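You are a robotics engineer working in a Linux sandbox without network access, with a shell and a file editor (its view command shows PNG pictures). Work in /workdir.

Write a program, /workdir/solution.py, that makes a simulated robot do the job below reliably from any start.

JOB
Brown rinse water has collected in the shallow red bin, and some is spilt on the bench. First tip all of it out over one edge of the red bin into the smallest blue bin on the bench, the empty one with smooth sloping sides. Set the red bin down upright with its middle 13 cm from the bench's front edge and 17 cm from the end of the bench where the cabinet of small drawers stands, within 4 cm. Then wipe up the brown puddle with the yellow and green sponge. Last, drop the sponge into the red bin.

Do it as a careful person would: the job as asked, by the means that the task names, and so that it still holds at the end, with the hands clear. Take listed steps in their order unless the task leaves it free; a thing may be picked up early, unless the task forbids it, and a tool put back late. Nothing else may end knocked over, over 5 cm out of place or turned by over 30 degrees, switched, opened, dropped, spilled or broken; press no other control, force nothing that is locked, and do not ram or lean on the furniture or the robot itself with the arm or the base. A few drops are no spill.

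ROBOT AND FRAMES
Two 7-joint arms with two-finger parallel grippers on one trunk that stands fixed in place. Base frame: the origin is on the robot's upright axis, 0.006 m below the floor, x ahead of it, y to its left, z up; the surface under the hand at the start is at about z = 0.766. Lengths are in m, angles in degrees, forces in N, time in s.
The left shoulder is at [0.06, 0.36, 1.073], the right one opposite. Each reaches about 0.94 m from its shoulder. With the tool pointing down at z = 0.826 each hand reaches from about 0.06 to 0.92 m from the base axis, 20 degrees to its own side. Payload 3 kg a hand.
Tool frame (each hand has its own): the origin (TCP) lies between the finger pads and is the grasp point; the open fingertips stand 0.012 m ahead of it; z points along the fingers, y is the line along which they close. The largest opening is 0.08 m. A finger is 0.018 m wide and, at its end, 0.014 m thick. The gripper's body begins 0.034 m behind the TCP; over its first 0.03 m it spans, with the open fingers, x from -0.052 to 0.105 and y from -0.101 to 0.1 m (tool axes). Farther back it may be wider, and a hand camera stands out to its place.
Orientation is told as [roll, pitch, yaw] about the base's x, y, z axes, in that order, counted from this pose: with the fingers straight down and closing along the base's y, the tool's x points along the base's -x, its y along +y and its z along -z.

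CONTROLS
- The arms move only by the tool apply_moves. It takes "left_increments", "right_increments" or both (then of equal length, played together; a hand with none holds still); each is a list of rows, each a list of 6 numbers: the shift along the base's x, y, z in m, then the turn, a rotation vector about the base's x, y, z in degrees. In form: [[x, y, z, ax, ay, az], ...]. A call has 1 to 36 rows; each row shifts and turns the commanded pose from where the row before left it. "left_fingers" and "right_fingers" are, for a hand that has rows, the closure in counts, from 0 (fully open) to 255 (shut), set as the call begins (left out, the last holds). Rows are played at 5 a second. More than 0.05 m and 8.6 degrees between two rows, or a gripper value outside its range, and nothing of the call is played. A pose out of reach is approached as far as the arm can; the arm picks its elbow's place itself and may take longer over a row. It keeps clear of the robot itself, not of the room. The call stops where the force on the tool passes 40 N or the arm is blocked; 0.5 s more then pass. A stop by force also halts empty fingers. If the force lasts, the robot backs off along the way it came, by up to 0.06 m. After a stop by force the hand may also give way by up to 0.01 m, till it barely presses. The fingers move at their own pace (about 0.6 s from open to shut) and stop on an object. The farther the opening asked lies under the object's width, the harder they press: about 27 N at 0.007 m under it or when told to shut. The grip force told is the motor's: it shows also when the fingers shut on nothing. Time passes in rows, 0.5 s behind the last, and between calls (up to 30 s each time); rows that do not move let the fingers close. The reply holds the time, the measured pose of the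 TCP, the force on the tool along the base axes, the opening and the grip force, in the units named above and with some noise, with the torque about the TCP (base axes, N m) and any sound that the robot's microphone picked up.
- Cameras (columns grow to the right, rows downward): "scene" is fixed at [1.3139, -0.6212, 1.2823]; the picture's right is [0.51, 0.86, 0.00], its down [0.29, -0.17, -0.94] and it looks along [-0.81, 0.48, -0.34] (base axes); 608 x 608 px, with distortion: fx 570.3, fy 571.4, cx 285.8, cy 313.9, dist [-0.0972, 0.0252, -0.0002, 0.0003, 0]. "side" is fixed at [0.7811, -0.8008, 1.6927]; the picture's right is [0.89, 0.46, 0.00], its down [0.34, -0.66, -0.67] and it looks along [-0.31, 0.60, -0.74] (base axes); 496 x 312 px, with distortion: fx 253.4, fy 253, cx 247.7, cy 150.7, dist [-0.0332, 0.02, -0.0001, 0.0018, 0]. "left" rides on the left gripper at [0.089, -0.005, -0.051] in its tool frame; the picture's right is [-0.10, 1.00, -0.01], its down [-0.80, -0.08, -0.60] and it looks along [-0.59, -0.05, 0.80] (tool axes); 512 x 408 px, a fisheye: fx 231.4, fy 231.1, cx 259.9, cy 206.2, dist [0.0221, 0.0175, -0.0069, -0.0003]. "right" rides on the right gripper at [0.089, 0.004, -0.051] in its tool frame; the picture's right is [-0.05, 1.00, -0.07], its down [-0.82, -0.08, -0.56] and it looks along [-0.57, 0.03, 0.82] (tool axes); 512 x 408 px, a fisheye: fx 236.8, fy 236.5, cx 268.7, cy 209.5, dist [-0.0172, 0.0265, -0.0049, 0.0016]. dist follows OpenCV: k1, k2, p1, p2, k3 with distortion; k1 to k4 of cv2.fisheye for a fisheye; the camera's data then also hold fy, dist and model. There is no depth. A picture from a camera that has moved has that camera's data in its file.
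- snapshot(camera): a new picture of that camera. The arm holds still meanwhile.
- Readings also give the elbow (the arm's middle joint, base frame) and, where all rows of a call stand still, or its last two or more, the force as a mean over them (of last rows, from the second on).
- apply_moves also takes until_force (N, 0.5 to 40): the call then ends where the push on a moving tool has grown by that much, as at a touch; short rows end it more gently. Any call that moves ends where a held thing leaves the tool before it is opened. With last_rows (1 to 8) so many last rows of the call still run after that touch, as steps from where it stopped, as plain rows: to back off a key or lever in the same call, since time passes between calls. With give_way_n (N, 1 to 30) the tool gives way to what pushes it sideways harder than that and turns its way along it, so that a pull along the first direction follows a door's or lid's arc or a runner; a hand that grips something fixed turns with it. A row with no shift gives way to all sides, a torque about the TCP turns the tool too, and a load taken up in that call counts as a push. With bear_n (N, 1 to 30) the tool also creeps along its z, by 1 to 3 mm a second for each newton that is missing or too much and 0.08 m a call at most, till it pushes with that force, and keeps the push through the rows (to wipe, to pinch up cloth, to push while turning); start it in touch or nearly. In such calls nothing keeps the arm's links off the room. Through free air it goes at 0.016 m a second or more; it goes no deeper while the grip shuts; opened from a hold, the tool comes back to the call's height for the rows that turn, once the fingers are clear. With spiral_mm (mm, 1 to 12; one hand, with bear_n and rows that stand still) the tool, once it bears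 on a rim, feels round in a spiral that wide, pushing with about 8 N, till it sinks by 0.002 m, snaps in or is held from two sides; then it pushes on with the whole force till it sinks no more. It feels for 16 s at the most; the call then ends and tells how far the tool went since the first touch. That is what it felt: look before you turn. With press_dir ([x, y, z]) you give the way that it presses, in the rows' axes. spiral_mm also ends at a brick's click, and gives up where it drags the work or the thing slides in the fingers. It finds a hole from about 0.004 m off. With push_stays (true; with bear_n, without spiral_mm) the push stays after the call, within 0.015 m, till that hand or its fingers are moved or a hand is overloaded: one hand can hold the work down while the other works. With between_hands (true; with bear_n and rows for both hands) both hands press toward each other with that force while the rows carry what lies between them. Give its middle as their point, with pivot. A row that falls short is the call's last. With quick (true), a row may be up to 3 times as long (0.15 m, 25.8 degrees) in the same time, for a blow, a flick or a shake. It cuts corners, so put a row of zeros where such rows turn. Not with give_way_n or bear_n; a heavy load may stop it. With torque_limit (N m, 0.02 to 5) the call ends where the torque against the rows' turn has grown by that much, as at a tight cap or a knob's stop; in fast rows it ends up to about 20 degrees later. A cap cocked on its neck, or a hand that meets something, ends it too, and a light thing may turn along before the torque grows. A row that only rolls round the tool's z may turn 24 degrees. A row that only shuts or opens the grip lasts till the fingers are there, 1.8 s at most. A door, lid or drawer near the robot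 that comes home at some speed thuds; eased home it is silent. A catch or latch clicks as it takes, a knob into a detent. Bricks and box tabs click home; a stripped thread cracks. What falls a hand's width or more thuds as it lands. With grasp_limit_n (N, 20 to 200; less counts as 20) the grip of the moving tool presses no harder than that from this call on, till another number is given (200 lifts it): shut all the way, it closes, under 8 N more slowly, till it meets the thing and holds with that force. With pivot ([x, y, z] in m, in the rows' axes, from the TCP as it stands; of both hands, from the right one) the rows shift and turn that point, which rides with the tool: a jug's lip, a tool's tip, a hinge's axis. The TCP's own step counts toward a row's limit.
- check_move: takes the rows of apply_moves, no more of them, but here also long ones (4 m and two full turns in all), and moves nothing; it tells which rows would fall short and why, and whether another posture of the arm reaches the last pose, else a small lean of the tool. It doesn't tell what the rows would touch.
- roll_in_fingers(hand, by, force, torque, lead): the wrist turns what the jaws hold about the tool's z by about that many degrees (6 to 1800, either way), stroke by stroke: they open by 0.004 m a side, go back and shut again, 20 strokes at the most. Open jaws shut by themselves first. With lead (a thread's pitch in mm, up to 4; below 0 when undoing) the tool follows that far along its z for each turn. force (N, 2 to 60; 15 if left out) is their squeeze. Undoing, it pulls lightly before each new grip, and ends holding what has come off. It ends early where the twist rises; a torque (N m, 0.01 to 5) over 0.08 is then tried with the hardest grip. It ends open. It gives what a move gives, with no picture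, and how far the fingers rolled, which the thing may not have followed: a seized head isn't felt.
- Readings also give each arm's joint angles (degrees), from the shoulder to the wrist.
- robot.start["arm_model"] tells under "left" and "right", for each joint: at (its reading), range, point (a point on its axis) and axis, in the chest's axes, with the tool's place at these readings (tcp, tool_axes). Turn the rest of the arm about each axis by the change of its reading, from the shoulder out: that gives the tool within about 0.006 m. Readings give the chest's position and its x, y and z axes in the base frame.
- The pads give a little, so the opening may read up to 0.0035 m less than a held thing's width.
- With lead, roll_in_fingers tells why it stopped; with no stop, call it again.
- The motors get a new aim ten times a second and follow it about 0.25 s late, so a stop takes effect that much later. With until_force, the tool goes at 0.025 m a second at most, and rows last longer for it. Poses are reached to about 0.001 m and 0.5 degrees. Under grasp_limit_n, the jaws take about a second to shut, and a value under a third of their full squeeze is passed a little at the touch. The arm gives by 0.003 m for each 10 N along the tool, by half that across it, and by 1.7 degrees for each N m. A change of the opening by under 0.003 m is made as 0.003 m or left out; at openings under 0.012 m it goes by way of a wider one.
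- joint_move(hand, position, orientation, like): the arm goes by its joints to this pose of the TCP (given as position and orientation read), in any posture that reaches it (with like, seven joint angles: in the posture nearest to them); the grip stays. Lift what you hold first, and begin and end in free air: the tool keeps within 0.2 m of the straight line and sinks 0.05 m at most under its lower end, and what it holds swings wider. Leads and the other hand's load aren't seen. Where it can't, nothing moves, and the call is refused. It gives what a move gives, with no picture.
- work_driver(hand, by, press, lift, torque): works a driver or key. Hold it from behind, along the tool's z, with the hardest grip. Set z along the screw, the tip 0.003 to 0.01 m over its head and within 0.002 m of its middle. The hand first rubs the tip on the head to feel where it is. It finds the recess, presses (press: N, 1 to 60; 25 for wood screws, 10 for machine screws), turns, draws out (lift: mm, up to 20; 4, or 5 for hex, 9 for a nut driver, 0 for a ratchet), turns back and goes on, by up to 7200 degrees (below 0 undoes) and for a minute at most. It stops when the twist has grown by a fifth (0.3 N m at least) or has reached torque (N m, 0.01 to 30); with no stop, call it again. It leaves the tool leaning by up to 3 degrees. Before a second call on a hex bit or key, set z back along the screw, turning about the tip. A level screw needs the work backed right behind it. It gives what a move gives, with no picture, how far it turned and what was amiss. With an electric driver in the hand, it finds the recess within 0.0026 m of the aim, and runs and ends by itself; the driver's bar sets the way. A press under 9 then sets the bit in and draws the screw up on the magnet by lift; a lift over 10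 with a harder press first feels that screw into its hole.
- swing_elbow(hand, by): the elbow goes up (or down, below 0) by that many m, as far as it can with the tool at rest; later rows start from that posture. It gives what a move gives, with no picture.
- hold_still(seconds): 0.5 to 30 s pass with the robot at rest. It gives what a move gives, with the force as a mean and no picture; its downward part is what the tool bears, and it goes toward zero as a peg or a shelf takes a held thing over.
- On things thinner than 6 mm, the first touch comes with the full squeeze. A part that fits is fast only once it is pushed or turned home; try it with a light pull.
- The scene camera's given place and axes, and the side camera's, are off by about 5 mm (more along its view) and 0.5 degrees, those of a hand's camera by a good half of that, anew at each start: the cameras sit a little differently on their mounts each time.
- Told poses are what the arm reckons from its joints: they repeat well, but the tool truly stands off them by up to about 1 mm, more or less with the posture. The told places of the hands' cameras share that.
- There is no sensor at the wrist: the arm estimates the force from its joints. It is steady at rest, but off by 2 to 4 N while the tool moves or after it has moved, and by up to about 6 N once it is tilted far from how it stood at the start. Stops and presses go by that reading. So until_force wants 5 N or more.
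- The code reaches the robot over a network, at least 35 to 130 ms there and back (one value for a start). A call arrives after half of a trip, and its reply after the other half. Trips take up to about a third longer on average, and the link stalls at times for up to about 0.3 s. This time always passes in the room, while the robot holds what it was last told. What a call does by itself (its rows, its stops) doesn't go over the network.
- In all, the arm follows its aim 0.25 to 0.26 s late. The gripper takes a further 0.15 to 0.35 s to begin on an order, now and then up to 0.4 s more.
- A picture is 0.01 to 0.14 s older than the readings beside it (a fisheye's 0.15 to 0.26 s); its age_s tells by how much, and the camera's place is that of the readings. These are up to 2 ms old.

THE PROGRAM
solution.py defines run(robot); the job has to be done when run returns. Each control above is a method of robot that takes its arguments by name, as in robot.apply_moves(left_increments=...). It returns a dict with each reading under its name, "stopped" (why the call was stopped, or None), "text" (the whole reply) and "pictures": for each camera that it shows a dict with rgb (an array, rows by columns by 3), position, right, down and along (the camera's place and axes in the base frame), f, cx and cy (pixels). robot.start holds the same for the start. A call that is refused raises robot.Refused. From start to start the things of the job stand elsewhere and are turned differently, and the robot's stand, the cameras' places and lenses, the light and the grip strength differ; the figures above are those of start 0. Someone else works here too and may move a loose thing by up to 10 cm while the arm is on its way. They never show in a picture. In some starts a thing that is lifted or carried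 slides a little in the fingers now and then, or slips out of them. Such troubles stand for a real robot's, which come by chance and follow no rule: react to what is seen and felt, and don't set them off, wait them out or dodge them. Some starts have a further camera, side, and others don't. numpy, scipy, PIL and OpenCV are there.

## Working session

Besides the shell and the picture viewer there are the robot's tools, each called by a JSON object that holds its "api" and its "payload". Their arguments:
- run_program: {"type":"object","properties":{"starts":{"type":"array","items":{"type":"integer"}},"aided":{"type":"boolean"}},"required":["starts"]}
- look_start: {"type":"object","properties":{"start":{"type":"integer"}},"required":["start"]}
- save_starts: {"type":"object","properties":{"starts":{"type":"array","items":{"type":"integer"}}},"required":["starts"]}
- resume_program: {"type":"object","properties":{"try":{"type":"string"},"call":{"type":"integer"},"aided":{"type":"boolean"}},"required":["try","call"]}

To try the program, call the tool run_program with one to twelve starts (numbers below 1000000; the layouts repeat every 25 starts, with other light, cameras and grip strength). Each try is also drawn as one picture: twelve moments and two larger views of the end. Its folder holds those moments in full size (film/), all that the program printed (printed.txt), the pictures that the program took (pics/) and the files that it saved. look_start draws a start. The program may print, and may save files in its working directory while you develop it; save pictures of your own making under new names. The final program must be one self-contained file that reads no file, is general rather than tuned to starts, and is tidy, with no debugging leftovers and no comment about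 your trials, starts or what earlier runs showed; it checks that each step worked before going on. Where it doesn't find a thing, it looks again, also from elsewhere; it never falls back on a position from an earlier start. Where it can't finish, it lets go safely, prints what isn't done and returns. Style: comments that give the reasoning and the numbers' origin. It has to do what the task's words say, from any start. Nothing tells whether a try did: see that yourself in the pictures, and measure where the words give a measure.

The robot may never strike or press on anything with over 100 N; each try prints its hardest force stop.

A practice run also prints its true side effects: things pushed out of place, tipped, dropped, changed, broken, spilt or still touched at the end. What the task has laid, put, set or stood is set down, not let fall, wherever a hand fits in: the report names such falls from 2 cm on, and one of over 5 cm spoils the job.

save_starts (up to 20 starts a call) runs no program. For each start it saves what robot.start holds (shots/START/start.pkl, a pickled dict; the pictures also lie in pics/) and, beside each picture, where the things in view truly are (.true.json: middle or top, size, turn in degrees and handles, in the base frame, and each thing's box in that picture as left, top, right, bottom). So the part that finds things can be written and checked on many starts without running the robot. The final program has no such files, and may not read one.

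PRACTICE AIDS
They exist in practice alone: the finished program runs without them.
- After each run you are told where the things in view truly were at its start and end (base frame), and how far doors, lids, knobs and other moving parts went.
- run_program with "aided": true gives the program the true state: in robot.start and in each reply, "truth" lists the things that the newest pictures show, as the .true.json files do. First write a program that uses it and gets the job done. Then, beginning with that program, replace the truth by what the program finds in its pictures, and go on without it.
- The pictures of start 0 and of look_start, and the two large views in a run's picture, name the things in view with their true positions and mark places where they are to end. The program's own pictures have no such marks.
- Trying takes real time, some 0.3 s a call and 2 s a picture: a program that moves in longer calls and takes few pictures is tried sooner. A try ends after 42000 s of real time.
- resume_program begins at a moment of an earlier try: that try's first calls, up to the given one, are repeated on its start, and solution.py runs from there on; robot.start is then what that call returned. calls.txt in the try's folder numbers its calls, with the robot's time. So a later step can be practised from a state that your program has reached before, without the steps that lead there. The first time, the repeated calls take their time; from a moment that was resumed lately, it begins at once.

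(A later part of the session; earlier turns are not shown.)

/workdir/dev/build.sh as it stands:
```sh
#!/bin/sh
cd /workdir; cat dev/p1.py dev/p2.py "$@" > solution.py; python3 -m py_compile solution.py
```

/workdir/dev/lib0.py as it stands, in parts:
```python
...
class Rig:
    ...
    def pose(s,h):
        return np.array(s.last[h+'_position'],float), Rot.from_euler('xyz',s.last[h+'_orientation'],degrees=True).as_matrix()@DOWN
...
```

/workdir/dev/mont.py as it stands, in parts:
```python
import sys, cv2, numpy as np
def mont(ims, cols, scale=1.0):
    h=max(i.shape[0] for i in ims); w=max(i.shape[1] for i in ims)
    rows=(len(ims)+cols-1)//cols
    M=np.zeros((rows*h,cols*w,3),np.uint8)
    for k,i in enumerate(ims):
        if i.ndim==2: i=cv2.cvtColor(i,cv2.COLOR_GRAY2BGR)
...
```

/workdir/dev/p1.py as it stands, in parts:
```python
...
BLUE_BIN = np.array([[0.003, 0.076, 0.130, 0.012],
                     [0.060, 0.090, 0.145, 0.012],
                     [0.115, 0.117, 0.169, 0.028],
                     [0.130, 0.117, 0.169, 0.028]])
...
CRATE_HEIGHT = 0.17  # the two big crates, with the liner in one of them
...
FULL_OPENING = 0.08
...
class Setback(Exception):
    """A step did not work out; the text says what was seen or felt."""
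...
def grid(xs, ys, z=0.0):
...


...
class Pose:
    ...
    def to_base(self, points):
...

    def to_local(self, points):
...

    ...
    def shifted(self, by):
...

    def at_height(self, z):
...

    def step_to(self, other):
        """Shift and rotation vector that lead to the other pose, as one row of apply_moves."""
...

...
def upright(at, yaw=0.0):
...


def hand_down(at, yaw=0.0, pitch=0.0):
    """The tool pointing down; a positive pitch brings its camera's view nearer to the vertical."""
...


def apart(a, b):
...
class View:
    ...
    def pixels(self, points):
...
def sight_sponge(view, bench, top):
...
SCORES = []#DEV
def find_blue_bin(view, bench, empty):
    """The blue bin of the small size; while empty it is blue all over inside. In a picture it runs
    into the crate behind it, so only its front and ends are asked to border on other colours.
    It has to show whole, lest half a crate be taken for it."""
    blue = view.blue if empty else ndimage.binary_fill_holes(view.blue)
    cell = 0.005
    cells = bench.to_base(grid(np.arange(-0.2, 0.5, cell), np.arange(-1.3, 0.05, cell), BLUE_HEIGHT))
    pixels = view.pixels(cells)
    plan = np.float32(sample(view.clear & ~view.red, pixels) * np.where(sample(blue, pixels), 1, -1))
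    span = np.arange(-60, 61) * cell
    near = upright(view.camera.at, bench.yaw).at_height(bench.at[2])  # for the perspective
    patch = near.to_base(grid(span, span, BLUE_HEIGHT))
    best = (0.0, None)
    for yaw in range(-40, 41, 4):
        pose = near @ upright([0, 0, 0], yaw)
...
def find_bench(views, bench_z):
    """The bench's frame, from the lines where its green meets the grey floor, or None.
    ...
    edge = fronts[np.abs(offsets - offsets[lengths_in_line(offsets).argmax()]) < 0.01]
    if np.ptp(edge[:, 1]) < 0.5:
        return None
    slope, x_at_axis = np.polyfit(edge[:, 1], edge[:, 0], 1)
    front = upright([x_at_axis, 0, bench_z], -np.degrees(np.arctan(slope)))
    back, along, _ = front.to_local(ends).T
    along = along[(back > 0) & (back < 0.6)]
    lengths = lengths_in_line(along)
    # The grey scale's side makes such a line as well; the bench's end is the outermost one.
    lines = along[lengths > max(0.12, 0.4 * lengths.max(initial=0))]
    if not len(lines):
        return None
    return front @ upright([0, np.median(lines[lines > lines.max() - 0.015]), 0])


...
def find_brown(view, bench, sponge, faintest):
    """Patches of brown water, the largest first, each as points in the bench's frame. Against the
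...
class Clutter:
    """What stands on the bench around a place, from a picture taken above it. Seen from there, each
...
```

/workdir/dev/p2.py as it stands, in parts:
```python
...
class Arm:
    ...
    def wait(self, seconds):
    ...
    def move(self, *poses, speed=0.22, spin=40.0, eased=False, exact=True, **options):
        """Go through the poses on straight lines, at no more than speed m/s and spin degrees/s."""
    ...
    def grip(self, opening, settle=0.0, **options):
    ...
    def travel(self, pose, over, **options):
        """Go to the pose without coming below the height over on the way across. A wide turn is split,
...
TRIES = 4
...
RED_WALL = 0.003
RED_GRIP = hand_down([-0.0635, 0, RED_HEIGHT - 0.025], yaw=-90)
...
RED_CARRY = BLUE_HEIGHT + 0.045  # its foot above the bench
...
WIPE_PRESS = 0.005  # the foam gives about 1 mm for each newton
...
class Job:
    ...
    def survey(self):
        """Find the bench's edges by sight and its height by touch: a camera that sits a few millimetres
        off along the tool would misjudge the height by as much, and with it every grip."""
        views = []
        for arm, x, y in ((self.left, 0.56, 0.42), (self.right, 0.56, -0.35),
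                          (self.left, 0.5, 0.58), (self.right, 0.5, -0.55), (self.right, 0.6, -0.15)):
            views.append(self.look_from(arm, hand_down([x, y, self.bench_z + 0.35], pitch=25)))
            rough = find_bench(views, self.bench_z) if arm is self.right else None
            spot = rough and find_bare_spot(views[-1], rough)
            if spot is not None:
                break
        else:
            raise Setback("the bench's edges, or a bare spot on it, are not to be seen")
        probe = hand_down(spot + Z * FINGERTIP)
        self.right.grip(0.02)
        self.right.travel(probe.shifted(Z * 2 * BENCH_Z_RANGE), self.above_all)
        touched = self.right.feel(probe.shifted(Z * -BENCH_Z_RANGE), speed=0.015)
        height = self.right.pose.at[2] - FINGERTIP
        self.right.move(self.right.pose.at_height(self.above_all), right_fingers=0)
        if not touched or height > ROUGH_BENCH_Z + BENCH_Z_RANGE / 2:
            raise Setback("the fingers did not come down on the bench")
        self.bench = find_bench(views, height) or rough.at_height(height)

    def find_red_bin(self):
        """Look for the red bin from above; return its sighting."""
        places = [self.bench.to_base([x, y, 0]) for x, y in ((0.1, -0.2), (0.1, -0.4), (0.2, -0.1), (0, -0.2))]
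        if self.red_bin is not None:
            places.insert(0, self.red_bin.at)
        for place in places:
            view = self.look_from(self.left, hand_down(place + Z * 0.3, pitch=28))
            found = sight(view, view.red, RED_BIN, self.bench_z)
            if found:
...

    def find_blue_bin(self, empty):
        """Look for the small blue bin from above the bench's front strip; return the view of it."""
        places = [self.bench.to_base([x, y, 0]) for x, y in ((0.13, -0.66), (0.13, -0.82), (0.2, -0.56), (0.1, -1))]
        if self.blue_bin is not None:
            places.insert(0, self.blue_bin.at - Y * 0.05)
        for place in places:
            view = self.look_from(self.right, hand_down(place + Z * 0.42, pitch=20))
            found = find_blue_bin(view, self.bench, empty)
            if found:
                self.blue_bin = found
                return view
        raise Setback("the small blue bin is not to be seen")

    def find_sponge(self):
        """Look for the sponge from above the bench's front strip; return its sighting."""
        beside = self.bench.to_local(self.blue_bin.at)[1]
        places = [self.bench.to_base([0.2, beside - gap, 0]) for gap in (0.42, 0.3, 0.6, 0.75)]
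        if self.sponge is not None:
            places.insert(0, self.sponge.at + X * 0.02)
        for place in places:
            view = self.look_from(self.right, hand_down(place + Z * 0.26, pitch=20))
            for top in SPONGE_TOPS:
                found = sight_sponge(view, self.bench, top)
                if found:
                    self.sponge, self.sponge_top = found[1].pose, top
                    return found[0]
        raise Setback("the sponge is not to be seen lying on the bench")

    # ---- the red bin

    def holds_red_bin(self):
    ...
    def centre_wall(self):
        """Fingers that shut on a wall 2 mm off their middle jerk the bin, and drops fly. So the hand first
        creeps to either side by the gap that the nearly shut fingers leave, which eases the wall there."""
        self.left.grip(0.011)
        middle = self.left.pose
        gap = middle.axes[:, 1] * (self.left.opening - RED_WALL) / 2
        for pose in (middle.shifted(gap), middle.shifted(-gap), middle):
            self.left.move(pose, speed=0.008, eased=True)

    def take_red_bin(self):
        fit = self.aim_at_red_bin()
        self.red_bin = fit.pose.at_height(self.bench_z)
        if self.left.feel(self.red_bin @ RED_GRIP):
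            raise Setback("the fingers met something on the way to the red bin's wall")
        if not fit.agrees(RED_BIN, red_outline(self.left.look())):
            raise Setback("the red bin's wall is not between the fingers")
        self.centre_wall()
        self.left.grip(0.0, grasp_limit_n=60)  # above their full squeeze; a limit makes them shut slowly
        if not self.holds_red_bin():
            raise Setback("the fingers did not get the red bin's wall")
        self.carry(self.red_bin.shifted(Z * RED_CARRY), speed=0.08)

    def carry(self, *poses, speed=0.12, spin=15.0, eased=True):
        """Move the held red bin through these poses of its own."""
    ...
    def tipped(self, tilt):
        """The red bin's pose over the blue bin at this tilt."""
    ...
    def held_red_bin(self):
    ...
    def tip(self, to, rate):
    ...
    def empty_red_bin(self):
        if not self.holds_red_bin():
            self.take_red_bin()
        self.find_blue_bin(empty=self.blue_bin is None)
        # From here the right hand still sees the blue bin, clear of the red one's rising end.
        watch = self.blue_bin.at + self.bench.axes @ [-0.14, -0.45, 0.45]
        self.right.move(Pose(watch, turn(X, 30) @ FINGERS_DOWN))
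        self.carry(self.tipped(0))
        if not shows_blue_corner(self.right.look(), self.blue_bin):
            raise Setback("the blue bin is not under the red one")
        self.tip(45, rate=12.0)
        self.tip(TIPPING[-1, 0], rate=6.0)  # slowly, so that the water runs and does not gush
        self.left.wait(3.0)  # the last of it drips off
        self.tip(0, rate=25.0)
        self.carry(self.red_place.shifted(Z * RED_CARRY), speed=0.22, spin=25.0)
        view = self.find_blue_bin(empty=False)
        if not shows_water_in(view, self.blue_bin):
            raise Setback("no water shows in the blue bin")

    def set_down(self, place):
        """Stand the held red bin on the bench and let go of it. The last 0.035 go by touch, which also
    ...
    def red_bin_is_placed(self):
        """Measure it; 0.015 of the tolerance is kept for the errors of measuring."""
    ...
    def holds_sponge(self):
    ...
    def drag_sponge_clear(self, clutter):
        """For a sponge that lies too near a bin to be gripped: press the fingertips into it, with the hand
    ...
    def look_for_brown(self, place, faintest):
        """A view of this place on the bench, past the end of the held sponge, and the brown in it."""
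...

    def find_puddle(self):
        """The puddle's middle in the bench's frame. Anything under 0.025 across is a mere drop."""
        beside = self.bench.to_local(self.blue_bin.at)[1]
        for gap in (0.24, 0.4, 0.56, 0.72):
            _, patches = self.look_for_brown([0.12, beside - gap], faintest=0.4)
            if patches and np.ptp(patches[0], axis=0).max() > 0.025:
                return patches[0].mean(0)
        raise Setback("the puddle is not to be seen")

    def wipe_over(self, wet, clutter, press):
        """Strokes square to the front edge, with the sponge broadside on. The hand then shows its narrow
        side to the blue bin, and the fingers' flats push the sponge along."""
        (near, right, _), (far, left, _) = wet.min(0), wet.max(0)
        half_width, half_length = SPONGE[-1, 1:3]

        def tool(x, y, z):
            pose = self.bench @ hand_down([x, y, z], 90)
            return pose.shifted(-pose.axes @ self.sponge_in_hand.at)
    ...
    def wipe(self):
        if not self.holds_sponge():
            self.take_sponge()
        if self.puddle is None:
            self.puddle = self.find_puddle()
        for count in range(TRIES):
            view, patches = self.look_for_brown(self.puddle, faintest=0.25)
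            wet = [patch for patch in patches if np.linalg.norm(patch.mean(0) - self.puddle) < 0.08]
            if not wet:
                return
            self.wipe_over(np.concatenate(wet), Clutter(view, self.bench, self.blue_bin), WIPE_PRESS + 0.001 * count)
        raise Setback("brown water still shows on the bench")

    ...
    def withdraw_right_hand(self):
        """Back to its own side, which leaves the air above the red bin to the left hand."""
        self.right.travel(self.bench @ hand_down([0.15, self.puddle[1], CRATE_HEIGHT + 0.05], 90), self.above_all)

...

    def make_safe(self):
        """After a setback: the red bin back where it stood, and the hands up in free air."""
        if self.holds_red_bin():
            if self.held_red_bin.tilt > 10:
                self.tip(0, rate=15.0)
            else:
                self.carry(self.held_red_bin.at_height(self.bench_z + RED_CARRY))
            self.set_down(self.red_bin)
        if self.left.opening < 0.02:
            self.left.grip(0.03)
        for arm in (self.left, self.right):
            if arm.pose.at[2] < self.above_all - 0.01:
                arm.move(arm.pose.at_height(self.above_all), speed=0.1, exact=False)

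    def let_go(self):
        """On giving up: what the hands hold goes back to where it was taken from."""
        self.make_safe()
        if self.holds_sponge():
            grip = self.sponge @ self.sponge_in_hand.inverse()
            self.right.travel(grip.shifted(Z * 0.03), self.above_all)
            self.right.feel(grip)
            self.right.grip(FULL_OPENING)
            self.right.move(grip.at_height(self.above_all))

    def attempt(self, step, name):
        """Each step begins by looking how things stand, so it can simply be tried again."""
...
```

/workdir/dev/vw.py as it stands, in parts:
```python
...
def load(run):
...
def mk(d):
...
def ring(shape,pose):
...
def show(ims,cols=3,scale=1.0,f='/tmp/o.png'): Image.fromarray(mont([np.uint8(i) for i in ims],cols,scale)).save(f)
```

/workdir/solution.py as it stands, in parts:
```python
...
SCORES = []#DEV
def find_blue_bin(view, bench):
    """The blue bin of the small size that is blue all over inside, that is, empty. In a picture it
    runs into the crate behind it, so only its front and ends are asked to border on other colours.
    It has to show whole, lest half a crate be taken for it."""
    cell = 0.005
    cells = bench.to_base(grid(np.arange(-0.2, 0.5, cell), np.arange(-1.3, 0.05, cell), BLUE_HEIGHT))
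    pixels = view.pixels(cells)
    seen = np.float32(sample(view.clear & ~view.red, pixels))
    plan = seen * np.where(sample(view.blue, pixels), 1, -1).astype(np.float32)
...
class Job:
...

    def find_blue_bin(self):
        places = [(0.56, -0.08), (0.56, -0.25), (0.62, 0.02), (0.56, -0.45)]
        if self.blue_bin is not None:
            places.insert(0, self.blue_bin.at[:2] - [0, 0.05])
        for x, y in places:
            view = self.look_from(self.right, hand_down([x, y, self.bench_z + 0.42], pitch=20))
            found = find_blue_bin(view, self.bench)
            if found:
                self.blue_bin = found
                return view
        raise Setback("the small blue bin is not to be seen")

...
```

```bash
cd /workdir && cat > /tmp/a.py <<'E'
exec(open('/workdir/dev/vw.py').read())
import glob,os,time
for path in sorted(glob.glob('/workdir/runs/009*')+glob.glob('/workdir/runs/010*'))[:9]:
    run=os.path.basename(path); D=load(run)
    t=next(t for d in D for t in d[5] or [] if t['name']=='packing bench front'); B=upright(t['top'],t['yaw']+90)@upright([-.13,.975,0])
    t=next(t for d in D for t in d[5] or [] if t['name']=='small blue parts bin'); P=upright([*t['centre'][:2],B.at[2]],(t['yaw']+180)%180-90)
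    out=[]
    for i,d in enumerate(D[:12]):
        if d[2]=='right' and abs(d[3][1][0,2])>.3 and abs(d[3][1][2,1])<.1:
            v=mk(d)
            for hide in (0,1):
                if hide:
                    m=np.zeros(v.blue.shape,np.uint8); cv2.fillConvexPoly(m,cv2.convexHull(v.pixels(ring(BLUE_BIN,P)).astype(np.int32)),1); v.blue&=m==0
                for e in (True,False):
                    r=find_blue_bin(v,B,e); out.append(f"{SCORES[-1]:.2f}{'' if r is None else '+' if apart(r,P)<.012 else '!'}")
            out.append('|')
    print(run,*out)
E
python3 /tmp/a.py
```

```text
009_start1 0.93+ 0.93+ 0.59 0.59 | 0.92+ 0.92+ 0.52 0.59 | 0.43 0.44 0.37 0.37 |
009_start10 0.83+ 0.83+ 0.44 0.46 | 0.92+ 0.92+ 0.38 0.47 | 0.34 0.34 0.33 0.34 |
009_start4 0.95+ 0.95+ 0.69 0.70 | 0.95+ 0.95+ 0.63 0.63 | 0.37 0.37 0.37 0.37 |
010_start50 0.84+ 0.84+ 0.68 0.68 | 0.89+ 0.89+ 0.72 0.72 | 0.37 0.37 0.37 0.37 |
010_start52 0.90+ 0.90+ 0.50 0.50 | 0.92+ 0.92+ 0.61 0.61 | 0.39 0.39 0.38 0.38 |
010_start53 0.91+ 0.91+ 0.47 0.49 | 0.94+ 0.94+ 0.48 0.48 | 0.38 0.38 0.40 0.40 |
010_start54 0.97+ 0.97+ 0.56 0.59 | 0.97+ 0.97+ 0.51 0.56 | 0.42 0.42 0.38 0.38 |
010_start55 0.87+ 0.87+ 0.59 0.59 | 0.88+ 0.88+ 0.67 0.67 | 0.36 0.36 0.34 0.34 |
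010_start56 0.91+ 0.91+ 0.62 0.62 | 0.95+ 0.95+ 0.60 0.60 | 0.39 0.39 0.39 0.39 |
```

```bash
cd /workdir && python3 - <<'E'
s=open('dev/p1.py').read()
s=s.replace('def find_blue_bin(view, bench, empty):','def find_blue_bin(view, bench):')
a=s.index('    """The blue bin of the small size'); b=s.index('    cell = 0.005\n    cells = bench.to_base(grid(np.arange(-0.2, 0.5')
s=s[:a]+'''    """The blue bin of the small size, or None. In a picture it runs into the crate behind it, so only
    its front and ends are asked to border on other colours. It has to show whole, lest half a crate be
    taken for it."""
    blue = ndimage.binary_fill_holes(view.blue)
'''+s[b:]
open('dev/p1.py','w').write(s)
s=open('dev/p2.py').read()
s=s.replace('def find_blue_bin(self, empty):','def find_blue_bin(self):').replace('self.bench, empty)','self.bench)').replace('empty=self.blue_bin is None','').replace('empty=False','')
a=s.index('    def make_safe'); b=s.index('        if self.holds_sponge():\n            grip = self.sponge @')
s=s[:a]+'''    def make_safe(self):
        """After a setback: the hands up in free air, and a held red bin level over where it stood."""
        if self.holds_red_bin():
            if self.held_red_bin.tilt > 10:
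                self.tip(0, rate=15.0)
            self.carry(self.held_red_bin.at_height(self.bench_z + RED_CARRY))
            self.carry(self.red_bin.shifted(Z * RED_CARRY))
        elif self.left.opening < 0.02:
            self.left.grip(0.03)
        for arm in (self.left, self.right):
            if arm.pose.at[2] < self.above_all - 0.01:
                arm.move(arm.pose.at_height(self.above_all), speed=0.1, exact=False)

    def let_go(self):
        """On giving up: what the hands hold goes back to where it was taken from."""
        self.make_safe()
        if self.holds_red_bin():
            self.set_down(self.red_bin)
'''+s[b:]
s=s.replace('''        self.bench = find_bench(views, height) or rough.at_height(height)
''','''        self.bench = find_bench(views, height) or rough.at_height(height)
        sponge = sight_sponge(views[-1], self.bench, "green")
        if sponge:  # else its foam might be taken for the puddle
            self.note_puddle(find_brown(views[-1], self.bench, sponge[1].pose, faintest=0.4))

    def note_puddle(self, patches):
        """The largest brown patch is the puddle, unless it is a mere drop."""
        if patches and np.ptp(patches[0], axis=0).max() > 0.025:
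            self.puddle = patches[0]
''')
a=s.index('    def find_puddle'); b=s.index('    def wipe_over')
s=s[:a]+s[b:]
a=s.index('        if self.puddle is None:\n            self.puddle = self.find_puddle'); b=s.index('        raise Setback("brown water still')
s=s[:a]+'''        beside = self.bench.to_local(self.blue_bin.at)[1]
        for gap in (0.24, 0.4, 0.56, 0.72):
            if self.puddle is None:
                self.note_puddle(self.look_for_brown([0.12, beside - gap], faintest=0.4)[1])
        if self.puddle is None:
            raise Setback("the puddle is not to be seen")
        view, wet = self.look_at_puddle()
        wet.append(self.puddle)
        for count in range(TRIES):
            self.wipe_over(np.concatenate(wet), Clutter(view, self.bench, self.blue_bin), WIPE_PRESS + 0.001 * count)
            view, wet = self.look_at_puddle()
            if not wet:
                return
'''+s[b:]
s=s.replace('''    def wipe_over''','''    def look_at_puddle(self):
        """A view of the puddle's place, and even faint brown that lies or has been pushed about there."""
        middle = self.puddle.mean(0)
        view, patches = self.look_for_brown(middle, faintest=0.25)
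        return view, [patch for patch in patches if np.linalg.norm(patch.mean(0) - middle) < 0.08]

    def wipe_over''')
s=s.replace('''        self.right.travel(self.bench @ hand_down([0.15, self.puddle[1], CRATE_HEIGHT + 0.05], 90), self.above_all)''','''        rest = self.bench @ hand_down([0.15, self.puddle[:, 1].mean(), 0], 90)
        self.right.travel(rest.at_height(self.above_all), self.above_all)''')
open('dev/p2.py','w').write(s)
E
cat > dev/exp1.py <<'E'

def _real_run(robot):
    job = Job(robot)
    job.survey(); print('z', round(job.bench_z, 4), 'puddle', None if job.puddle is None else len(job.puddle))
    job.take_red_bin()
    job.left.wait(1.0); print('real', round(robot.took, 1))
    job.find_blue_bin()
    for last in (106, 114):
        poses = (job.left.pose,) + tuple(job.tipped(t) @ RED_GRIP for t in np.linspace(0, last, 30))
        print(last, robot.check_move(left_increments=[a.step_to(b).tolist() for a, b in zip(poses, poses[1:])])['text'][:170])
E
sh dev/build.sh dev/dbg.py dev/exp1.py
```

```text
(no output)
```

{"api": "run_program", "payload": {"starts": [52,53,55,59,81,86], "aided": true}}

```text
start 52: the program ran to its end; ended at 41 s after 28 calls; force stops 0; side effects: reject bin is still touched; sponge was laid on the spill, not wiped over it; picture: runs/011_start52/film.png
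truly, at the start (base frame, m): red reject bin middle [0.621, 0.373, 0.802], turned 113.0 degrees; small blue parts bin middle [0.616, -0.058, 0.829], turned -95.0 degrees; packing bench front top [0.608, -0.42, 0.764], turned -92.0 degrees; sponge middle [0.603, -0.562, 0.78]
truly, at the end (base frame, m): red reject bin middle [0.621, 0.374, 0.977], turned 114.0 degrees; small blue parts bin middle [0.616, -0.058, 0.829], turned -95.0 degrees; packing bench front top [0.608, -0.42, 0.764], turned -92.0 degrees; sponge middle [0.603, -0.562, 0.78]; tare key middle [0.824, 0.267, 0.828], slid to -0.0 (shut 0.0, open 0.002); scale power key middle [0.834, 0.223, 0.828], slid to -0.0 (shut 0.0, open 0.002); parts scale middle [0.912, 0.339, 0.809], turned -77.0 degrees
truly, parts that move: tare key slides from 0 (shut) to 2 (open) mm: -0 at the start, -0 to -0 on the way, -0 at the end; scale power key slides from 0 (shut) to 2 (open) mm: -0 at the start, -0 to -0 on the way, -0 at the end
z 0.7647 puddle 684
real 2.3
106 left hand would fall short: row 1, 2, 3, 4, 5, 6, 7, 8, 9, 10 (row 1: the arm would meet the other arm; short by 0.118 m and 6.0 degrees; another posture of the arm reach
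114 left hand would fall short: row 1, 2, 3, 4, 5, 6, 7, 8, 9, 10 (row 1: the arm would meet the other arm; short by 0.118 m and 6.0 degrees; another posture of the arm reach

start 53: the program ran to its end; ended at 47 s after 32 calls; force stops 0; side effects: reject bin is still touched; sponge was laid on the spill, not wiped over it; picture: runs/011_start53/film.png
truly, at the start (base frame, m): red reject bin middle [0.528, 0.437, 0.803], turned -75.0 degrees; small blue parts bin middle [0.524, 0.026, 0.83], turned -79.0 degrees; packing bench front top [0.574, -0.374, 0.766], turned -85.0 degrees; sponge middle [0.558, -0.536, 0.782]; tare key middle [0.702, 0.35, 0.83], slid to -0.0 (shut 0.0, open 0.002); scale power key middle [0.712, 0.305, 0.83], slid to -0.0 (shut 0.0, open 0.002)
truly, at the end (base frame, m): red reject bin middle [0.53, 0.437, 0.98], turned -74.0 degrees; small blue parts bin middle [0.524, 0.026, 0.83], turned -79.0 degrees; packing bench front top [0.574, -0.374, 0.766], turned -85.0 degrees; sponge middle [0.558, -0.536, 0.782]; tare key middle [0.702, 0.35, 0.83], slid to -0.0 (shut 0.0, open 0.002); scale power key middle [0.712, 0.305, 0.83], slid to -0.0 (shut 0.0, open 0.002); parts scale middle [0.79, 0.422, 0.81], turned -77.0 degrees
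truly, parts that move: tare key slides from 0 (shut) to 2 (open) mm: -0 at the start, -0 to -0 on the way, -0 at the end; scale power key slides from 0 (shut) to 2 (open) mm: -0 at the start, -0 to -0 on the way, -0 at the end
z 0.7663 puddle 745
real 2.0
106 left hand would fall short: row 1, 2, 3, 4, 5, 6, 7, 8, 9 (row 1: the arm would meet the other arm; short by 0.092 m and 0.0 degrees; another posture of the arm reaches t
114 left hand would fall short: row 1, 2, 3, 4, 5, 6, 7, 8 (row 1: the arm would meet the other arm; short by 0.092 m and 0.0 degrees; another posture of the arm reaches the

start 55: the program ran to its end; ended at 42 s after 28 calls; force stops 0; side effects: reject bin is still touched; sponge was laid on the spill, not wiped over it; picture: runs/011_start55/film.png
truly, at the start (base frame, m): red reject bin middle [0.554, 0.392, 0.801], turned 118.0 degrees; small blue parts bin middle [0.561, -0.04, 0.828], turned -91.0 degrees; packing bench front top [0.546, -0.404, 0.763], turned -92.0 degrees; sponge middle [0.557, -0.58, 0.779]
truly, at the end (base frame, m): red reject bin middle [0.555, 0.391, 0.977], turned 118.0 degrees; small blue parts bin middle [0.561, -0.04, 0.828], turned -91.0 degrees; packing bench front top [0.546, -0.404, 0.763], turned -92.0 degrees; sponge middle [0.557, -0.58, 0.779]; tare key middle [0.782, 0.294, 0.827], slid to -0.0 (shut 0.0, open 0.002); scale power key middle [0.797, 0.25, 0.827], slid to -0.0 (shut 0.0, open 0.002); parts scale middle [0.862, 0.374, 0.808], turned -71.0 degrees
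truly, parts that move: tare key slides from 0 (shut) to 2 (open) mm: -0 at the start, -0 to -0 on the way, -0 at the end; scale power key slides from 0 (shut) to 2 (open) mm: -0 at the start, -0 to -0 on the way, -0 at the end
z 0.7635 puddle 633
real 2.3
106 left hand would fall short: row 1, 2, 3, 4, 5, 6, 7, 8, 9, 10 (row 1: the arm would meet the other arm; short by 0.11 m and 6.0 degrees; another posture of the arm reache
114 left hand would fall short: row 1, 2, 3, 4, 5, 6, 7, 8, 9 (row 1: the arm would meet the other arm; short by 0.11 m and 6.0 degrees; another posture of the arm reaches th

start 59: the program ran to its end; ended at 43 s after 28 calls; force stops 0; side effects: reject bin is still touched; sponge was laid on the spill, not wiped over it; picture: runs/011_start59/film.png
truly, at the start (base frame, m): red reject bin middle [0.563, 0.344, 0.796], turned 110.0 degrees; small blue parts bin middle [0.581, -0.071, 0.823], turned -90.0 degrees; packing bench front top [0.563, -0.428, 0.759], turned -93.0 degrees; sponge middle [0.594, -0.538, 0.775]
truly, at the end (base frame, m): red reject bin middle [0.562, 0.345, 0.97], turned 110.0 degrees; small blue parts bin middle [0.581, -0.071, 0.823], turned -90.0 degrees; packing bench front top [0.563, -0.428, 0.759], turned -93.0 degrees; sponge middle [0.594, -0.538, 0.775]; tare key middle [0.77, 0.264, 0.823], slid to -0.0 (shut 0.0, open 0.002); scale power key middle [0.78, 0.219, 0.823], slid to -0.0 (shut 0.0, open 0.002); parts scale middle [0.859, 0.335, 0.803], turned -77.0 degrees
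truly, parts that move: tare key slides from 0 (shut) to 2 (open) mm: -0 at the start, -0 to -0 on the way, -0 at the end; scale power key slides from 0 (shut) to 2 (open) mm: -0 at the start, -0 to -0 on the way, -0 at the end
z 0.7595 puddle 654
real 2.1
106 left hand would fall short: row 1, 2, 3, 4, 5, 6, 7, 8, 9, 10, 11 (row 1: the arm would meet the other arm; short by 0.128 m and 5.0 degrees; another posture of the arm r
114 left hand would fall short: row 1, 2, 3, 4, 5, 6, 7, 8, 9, 10 (row 1: the arm would meet the other arm; short by 0.128 m and 5.0 degrees; another posture of the arm reach

start 81: the program ran to its end; ended at 44 s after 28 calls; force stops 0; side effects: reject bin is still touched; sponge was laid on the spill, not wiped over it; picture: runs/011_start81/film.png
truly, at the start (base frame, m): red reject bin middle [0.6, 0.359, 0.796], turned -89.0 degrees; small blue parts bin middle [0.587, -0.107, 0.824], turned -101.0 degrees; packing bench front top [0.55, -0.464, 0.759], turned -97.0 degrees; sponge middle [0.48, -0.585, 0.775]
truly, at the end (base frame, m): red reject bin middle [0.599, 0.359, 0.97], turned -89.0 degrees; small blue parts bin middle [0.587, -0.107, 0.824], turned -101.0 degrees; packing bench front top [0.55, -0.464, 0.759], turned -97.0 degrees; sponge middle [0.48, -0.585, 0.775]; scale power key middle [0.788, 0.261, 0.823], slid to -0.0 (shut 0.0, open 0.002); tare key middle [0.809, 0.302, 0.823], slid to -0.0 (shut 0.0, open 0.002); parts scale middle [0.923, 0.299, 0.804], turned -117.0 degrees
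truly, parts that move: tare key slides from 0 (shut) to 2 (open) mm: -0 at the start, -0 to -0 on the way, -0 at the end; scale power key slides from 0 (shut) to 2 (open) mm: -0 at the start, -0 to -0 on the way, -0 at the end
z 0.7591 puddle 692
real 2.0
106 left hand would fall short: row 1, 2, 3, 4, 5, 6, 7, 8, 9, 10 (row 1: the arm would meet the other arm; short by 0.102 m and 2.0 degrees; another posture of the arm reach
114 left hand would fall short: row 1, 2, 3, 4, 5, 6, 7, 8, 9, 10 (row 1: the arm would meet the other arm; short by 0.102 m and 2.0 degrees; another posture of the arm reach

start 86: the program ran to its end; ended at 49 s after 32 calls; force stops 0; side effects: reject bin is still touched; sponge was laid on the spill, not wiped over it; picture: runs/011_start86/film.png
truly, at the start (base frame, m): red reject bin middle [0.608, 0.42, 0.79], turned -91.0 degrees; small blue parts bin middle [0.614, 0.006, 0.817], turned 95.0 degrees; packing bench front top [0.633, -0.399, 0.752], turned -89.0 degrees; sponge middle [0.708, -0.51, 0.769]
truly, at the end (base frame, m): red reject bin middle [0.608, 0.42, 0.963], turned -91.0 degrees; small blue parts bin middle [0.614, 0.006, 0.817], turned 95.0 degrees; packing bench front top [0.633, -0.399, 0.752], turned -89.0 degrees; sponge middle [0.708, -0.51, 0.769]; tare key middle [0.777, 0.305, 0.816], slid to -0.0 (shut 0.0, open 0.002); scale power key middle [0.78, 0.259, 0.816], slid to -0.0 (shut 0.0, open 0.002); parts scale middle [0.877, 0.36, 0.797], turned -87.0 degrees
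truly, parts that move: tare key slides from 0 (shut) to 2 (open) mm: -0 at the start, -0 to -0 on the way, -0 at the end; scale power key slides from 0 (shut) to 2 (open) mm: -0 at the start, -0 to -0 on the way, -0 at the end
z 0.7525 puddle 472
real 2.5
106 left hand would fall short: row 1, 2, 3, 4, 5, 6, 7, 8 (row 1: the arm would meet the other arm; short by 0.085 m and 1.0 degrees; another posture of the arm reaches the 
114 left hand would fall short: row 1, 2, 3, 4, 5, 6, 7 (row 1: the arm would meet the other arm; short by 0.085 m and 1.0 degrees; another posture of the arm reaches the las
```

```bash
cd /workdir; grep -v TRUE runs/011_start86/log.txt | cut -c1-160 | head -44; cat > /tmp/a.py <<'E'
exec(open('/workdir/dev/vw.py').read())
D=load('011_start86'); ims=[mk(D[i]).raw for i in (0,1,3)]
D=load('011_start53'); ims+=[mk(D[i]).raw for i in (0,1,3)]
show(ims)
E
python3 /tmp/a.py
```

```text
1 t=2.1 (2) survey l [0.5595, 0.4204, 1.1161] [-0.2, 24.9, 0.0] F [0.7, 0.4, -0.4] w 0.0801 g 0.0 q [-2, 7, -4, 101, -2, 97, -6]  
2 survey snap left view 0
3 t=4.3 (2) survey r [0.5593, -0.3503, 1.1167] [0.1, 24.8, 0.0] F [-1.2, 1.7, -0.3] w 0.0801 g 0.0 q [5, 6, -5, 102, 1, 97, 0]  
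4 survey snap right view 1
    find_bench None
5 t=6.3 (1) survey l [0.5008, 0.58, 1.1167] [0.3, 25.0, 0.2] F [-1.3, -1.0, 1.0] w 0.0801 g 0.1 q [-11, 3, -12, 105, -9, 94, -22]  
6 survey snap left view 2
7 t=8.6 (2) survey r [0.5003, -0.5493, 1.1159] [-0.2, 25.1, -0.1] F [-0.8, 0.5, -0.5] w 0.0801 g 0.0 q [-5, 2, -14, 108, -8, 94, -19]  
8 survey snap right view 3
    find_bench [0.4811, 0.5769, 0.766] yaw 1.1 tilt 0.0
9 t=9.9 (1) survey r [0.5003, -0.5493, 1.1159] [-0.2, 25.1, 0.0] F [-1.0, 0.4, -0.7] w 0.0195 g 0.1 q [-5, 2, -14, 108, -8, 94, -19]  
10 t=12.3 (2) survey r [0.5574, -0.5519, 0.8382] [0.1, 0.2, 0.1] F [-0.8, 0.5, 0.4] w 0.0195 g 0.0 q [-9, 21, -12, 130, 8, 30, -27]  
11 t=18.3 (5) survey r [0.5576, -0.5521, 0.7645] [0.0, 0.1, 0.1] F [-0.5, 0.5, 1.5] w 0.0195 g 0.0 q [-11, 31, -8, 128, 12, 21, -30] STOP stopped in row 27 (rig
12 t=20.1 (2) survey r [0.5568, -0.5523, 0.9857] [0.0, 0.0, 0.1] F [-0.2, 1.2, -0.9] w 0.0801 g 0.1 q [-7, 4, -14, 128, 1, 49, -22]  
    find_bench [0.4814, 0.5752, 0.7525] yaw 1.1 tilt 0.0
    fit_shape [0.7056, -0.5121, 0.7524] yaw -2.2 tilt 0.0 share 1.00
    find_brown [(472, [0.056, -0.939], [0.104, -0.873])]
13 t=22.5 (2) take>aim_at>find l [0.5847, 0.377, 1.0524] [0.2, 27.9, 0.2] F [-0.3, 1.6, 0.5] w 0.0801 g 0.1 q [0, 15, -2, 99, 0, 94, -2]  
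14 take>aim_at>find snap left view 4
    fit_shape [0.6079, 0.4211, 0.7523] yaw -1.0 tilt 0.0 share 1.00
15 t=26.0 (3) take>aim_at l [0.6091, 0.4707, 1.0063] [0.0, 0.4, -91.1] F [1.1, -1.4, -0.6] w 0.0801 g 0.1 q [-11, 6, 0, 121, 0, 53, -102]  
16 take>aim_at snap left view 5
    fit_shape [0.6093, 0.4182, 0.7523] yaw -0.9 tilt 0.0 share 1.00
    fit_shape [0.6085, 0.4194, 0.7521] yaw -0.9 tilt 0.0 share 1.00
17 t=27.5 (1) take>aim_at l [0.6092, 0.4706, 1.0063] [0.0, 0.4, -91.0] F [1.2, -1.6, -0.4] w 0.0302 g 0.1 q [-11, 6, 0, 121, 0, 53, -102]  
18 t=28.8 (1) take>aim_at l [0.5444, 0.421, 0.8543] [0.2, -0.2, -90.9] F [0.0, -0.6, 0.9] w 0.0302 g 0.1 q [-9, 13, 1, 140, 0, 27, -98]  
19 take>aim_at snap left view 6
    fit_shape [0.6081, 0.4193, 0.7524] yaw -0.7 tilt 0.0 share 1.00
20 t=31.7 (2) take l [0.545, 0.4202, 0.803] [-0.3, 0.1, -90.9] F [0.6, 0.0, 0.9] w 0.0302 g 0.1 q [-8, 20, 1, 139, -1, 21, -97]  
21 take snap left view 7
22 t=33.0 (1) take>centre_wall l [0.5455, 0.4196, 0.8027] [-0.3, 0.1, -90.9] F [0.6, -0.1, 0.3] w 0.0112 g 0.1 q [-8, 21, 1, 139, -1, 21, -97]  
23 t=34.6 (1) take>centre_wall l [0.5484, 0.4198, 0.803] [-0.3, 0.1, -90.9] F [-0.5, -0.9, -0.6] w 0.0112 g 0.0 q [-8, 21, 1, 138, -1, 21, -97]  
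24 t=36.5 (1) take>centre_wall l [0.5426, 0.4192, 0.8025] [-0.3, 0.1, -90.9] F [1.3, -1.2, 0.4] w 0.0112 g 0.1 q [-8, 20, 1, 139, -1, 21, -97]  
25 t=37.7 (1) take>centre_wall l [0.5445, 0.4196, 0.8027] [-0.3, 0.1, -90.9] F [0.2, -1.1, -0.2] w 0.0112 g 0.1 q [-8, 20, 1, 139, -1, 21, -97]  
26 t=38.9 (1) take l [0.5448, 0.4199, 0.8027] [0.0, 0.1, -90.9] F [-0.7, -0.1, 0.2] w 0.0031 g 44.6 q [-8, 20, 1, 139, -1, 21, -97]  
27 t=43.0 (6) take l [0.5448, 0.42, 0.9769] [-0.5, -0.2, -90.9] F [-0.2, -0.1, -3.8] w 0.0031 g 45.2 q [-9, -2, 2, 136, 0, 46, -98]  
28 t=44.6 (3)  l [0.5448, 0.42, 0.9767] [-0.5, -0.2, -90.9] F [0.2, -0.1, -3.8] w 0.0031 g 45.0 q [-9, -2, 2, 136, 0, 46, -98]  
29 t=48.1 (5) find_blue_bin r [0.6244, -0.0812, 1.1735] [0.0, 19.8, 0.0] F [-1.9, 1.4, 0.1] w 0.0801 g 0.1 q [18, 29, 8, 60, 5, 108, 27]  
30 find_blue_bin snap right view 8
    fit_shape [0.6099, 0.0048, 0.7525] yaw 4.7 tilt 0.0 share 0.96
    find_blue_bin ('[0.6099, 0.0048, 0.7525] yaw 4.7 tilt 0.0', [0.94])
31  check left hand would fall short: row 1, 2, 3, 4, 5, 6, 7, 8 (row 1: the arm would meet the other arm; short by 0.085 m and 1.
32  check left hand would fall short: row 1, 2, 3, 4, 5, 6, 7 (row 1: the arm would meet the other arm; short by 0.085 m and 1.0 d
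real 52
```

View /tmp/o.png

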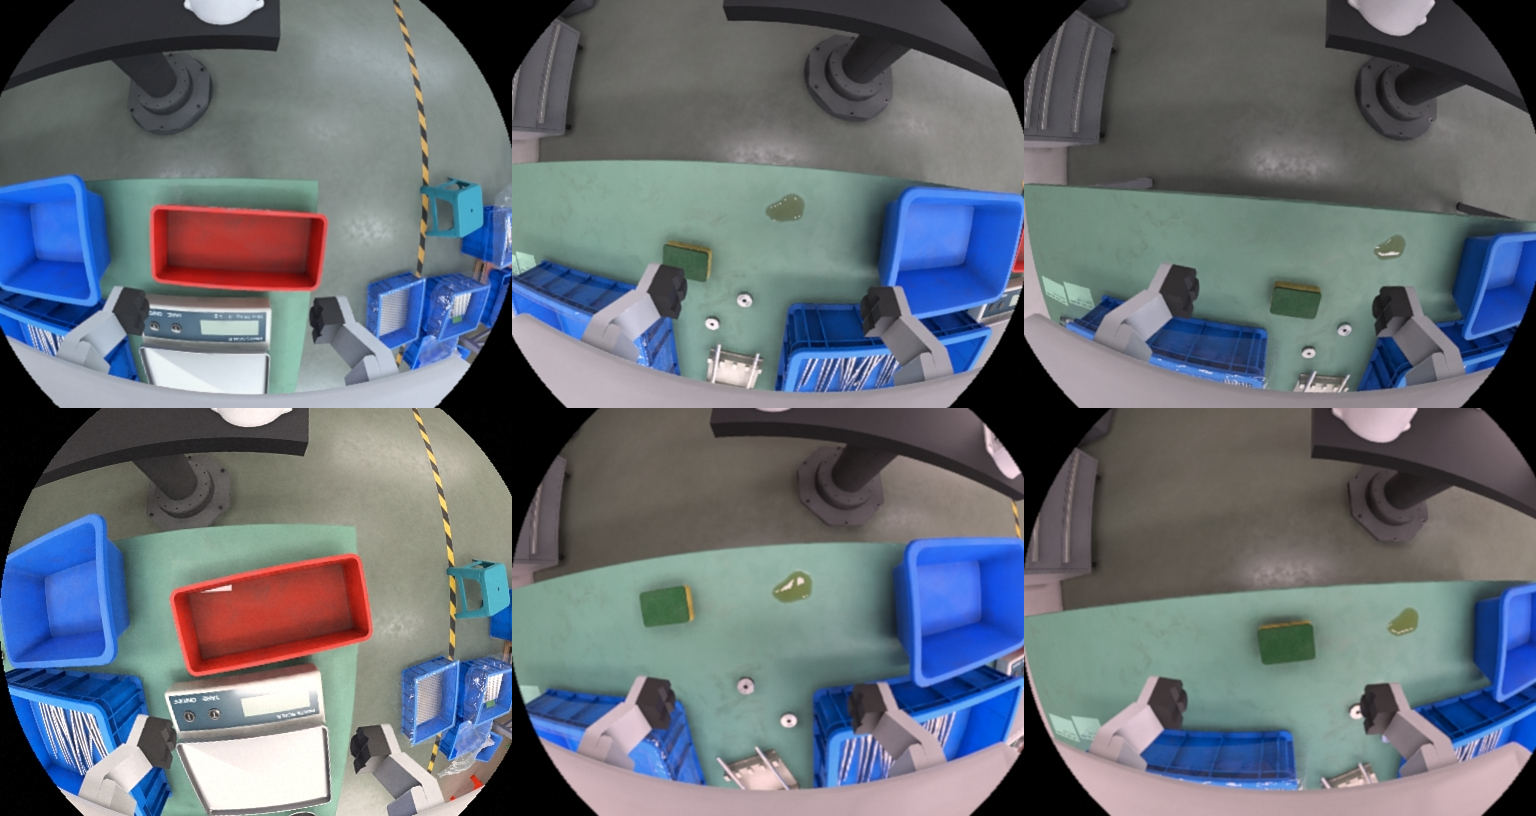

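```bash
cd /workdir && python3 - <<'E'
s=open('dev/p1.py').read()
s=s.replace('''    # The grey scale's side makes such a line as well; the bench's end is the outermost one.
    lines = along[lengths > max(0.12, 0.4 * lengths.max(initial=0))]
    if not len(lines):
        return None
''','''    # The grey scale's side makes such a line as well, but the front edge runs on past that one.
    lines = along[lengths > max(0.12, 0.4 * lengths.max(initial=0))]
    if not len(lines) or cell * np.sum(front.to_local(edge)[:, 1] > lines.max() + 0.02) > 0.1:
        return None
''')
open('dev/p1.py','w').write(s)
s=open('dev/p2.py').read()
a=s.index('        for arm, x, y in ((self.left, 0.56'); b=s.index('            views.append(')
s=s[:a]+'''        for arm, x, y in ((self.left, 0.6, 0.55), (self.right, 0.6, -0.42),
                          (self.left, 0.5, 0.62), (self.right, 0.5, -0.55),
                          (self.left, 0.56, 0.35), (self.right, 0.6, -0.15)):
'''+s[b:]
a=s.index('        """Fingers that shut on a wall'); b=s.index('    def take_red_bin')
s=s[:a]+'''        """Fingers that shut on a wall 2 mm off their middle jerk the bin, and drops fly. So one finger first
        creeps up to the wall and draws it along a little. The wall's place is then known exactly."""
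        self.left.grip(0.011)
        across, gap = self.red_bin.axes[:, 0], (self.left.opening - RED_WALL) / 2
        self.left.move(self.left.pose.shifted(-across * (gap + 0.004)), speed=0.008, eased=True)
        middle = self.left.pose.shifted(across * gap)
        for _ in range(2):  # on turning back, the arm stays a millimetre short
            self.left.move(middle, speed=0.008)

'''+s[b:]
open('dev/p2.py','w').write(s)
E
cat > dev/exp1.py <<'E'

def _real_run(robot):
    job = Job(robot)
    job.survey(); print('z', round(job.bench_z, 4), 'puddle', None if job.puddle is None else len(job.puddle))
    out = []
    for k in range(3):
        job.take_red_bin()
        job.left.wait(1.0); out.append(round(robot.took, 1))
        if robot.took > 12: print('WOKEN', out); return
        job.set_down(job.red_bin if k < 2 else job.red_place)
    print(out, job.red_bin_is_placed())
    job.find_blue_bin()
    first = job.find_sponge(); a = job.sponge
    try:
        job.drag_sponge_clear(Clutter(first.view, job.bench, job.blue_bin)); b = job.sponge
        job.find_sponge(); print('drag', (b.at - a.at).round(3), (job.sponge.at - a.at).round(3), round(job.sponge.yaw - a.yaw))
    except Setback as e: print(e)
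    job.attempt(job.wipe, 'wipe')
    grip = job.right.grip
    class Stop(Exception): pass
    def g(o, **k):
        if o == FULL_OPENING: raise Stop
        grip(o, **k)
    job.right.grip = g
    try: job.attempt(job.drop_sponge, 'drop')
    except Stop: print('at drop')
    job.right.grip = grip
    job.let_go()
E
sh dev/build.sh dev/dbg.py dev/exp1.py
```

```text
(no output)
```

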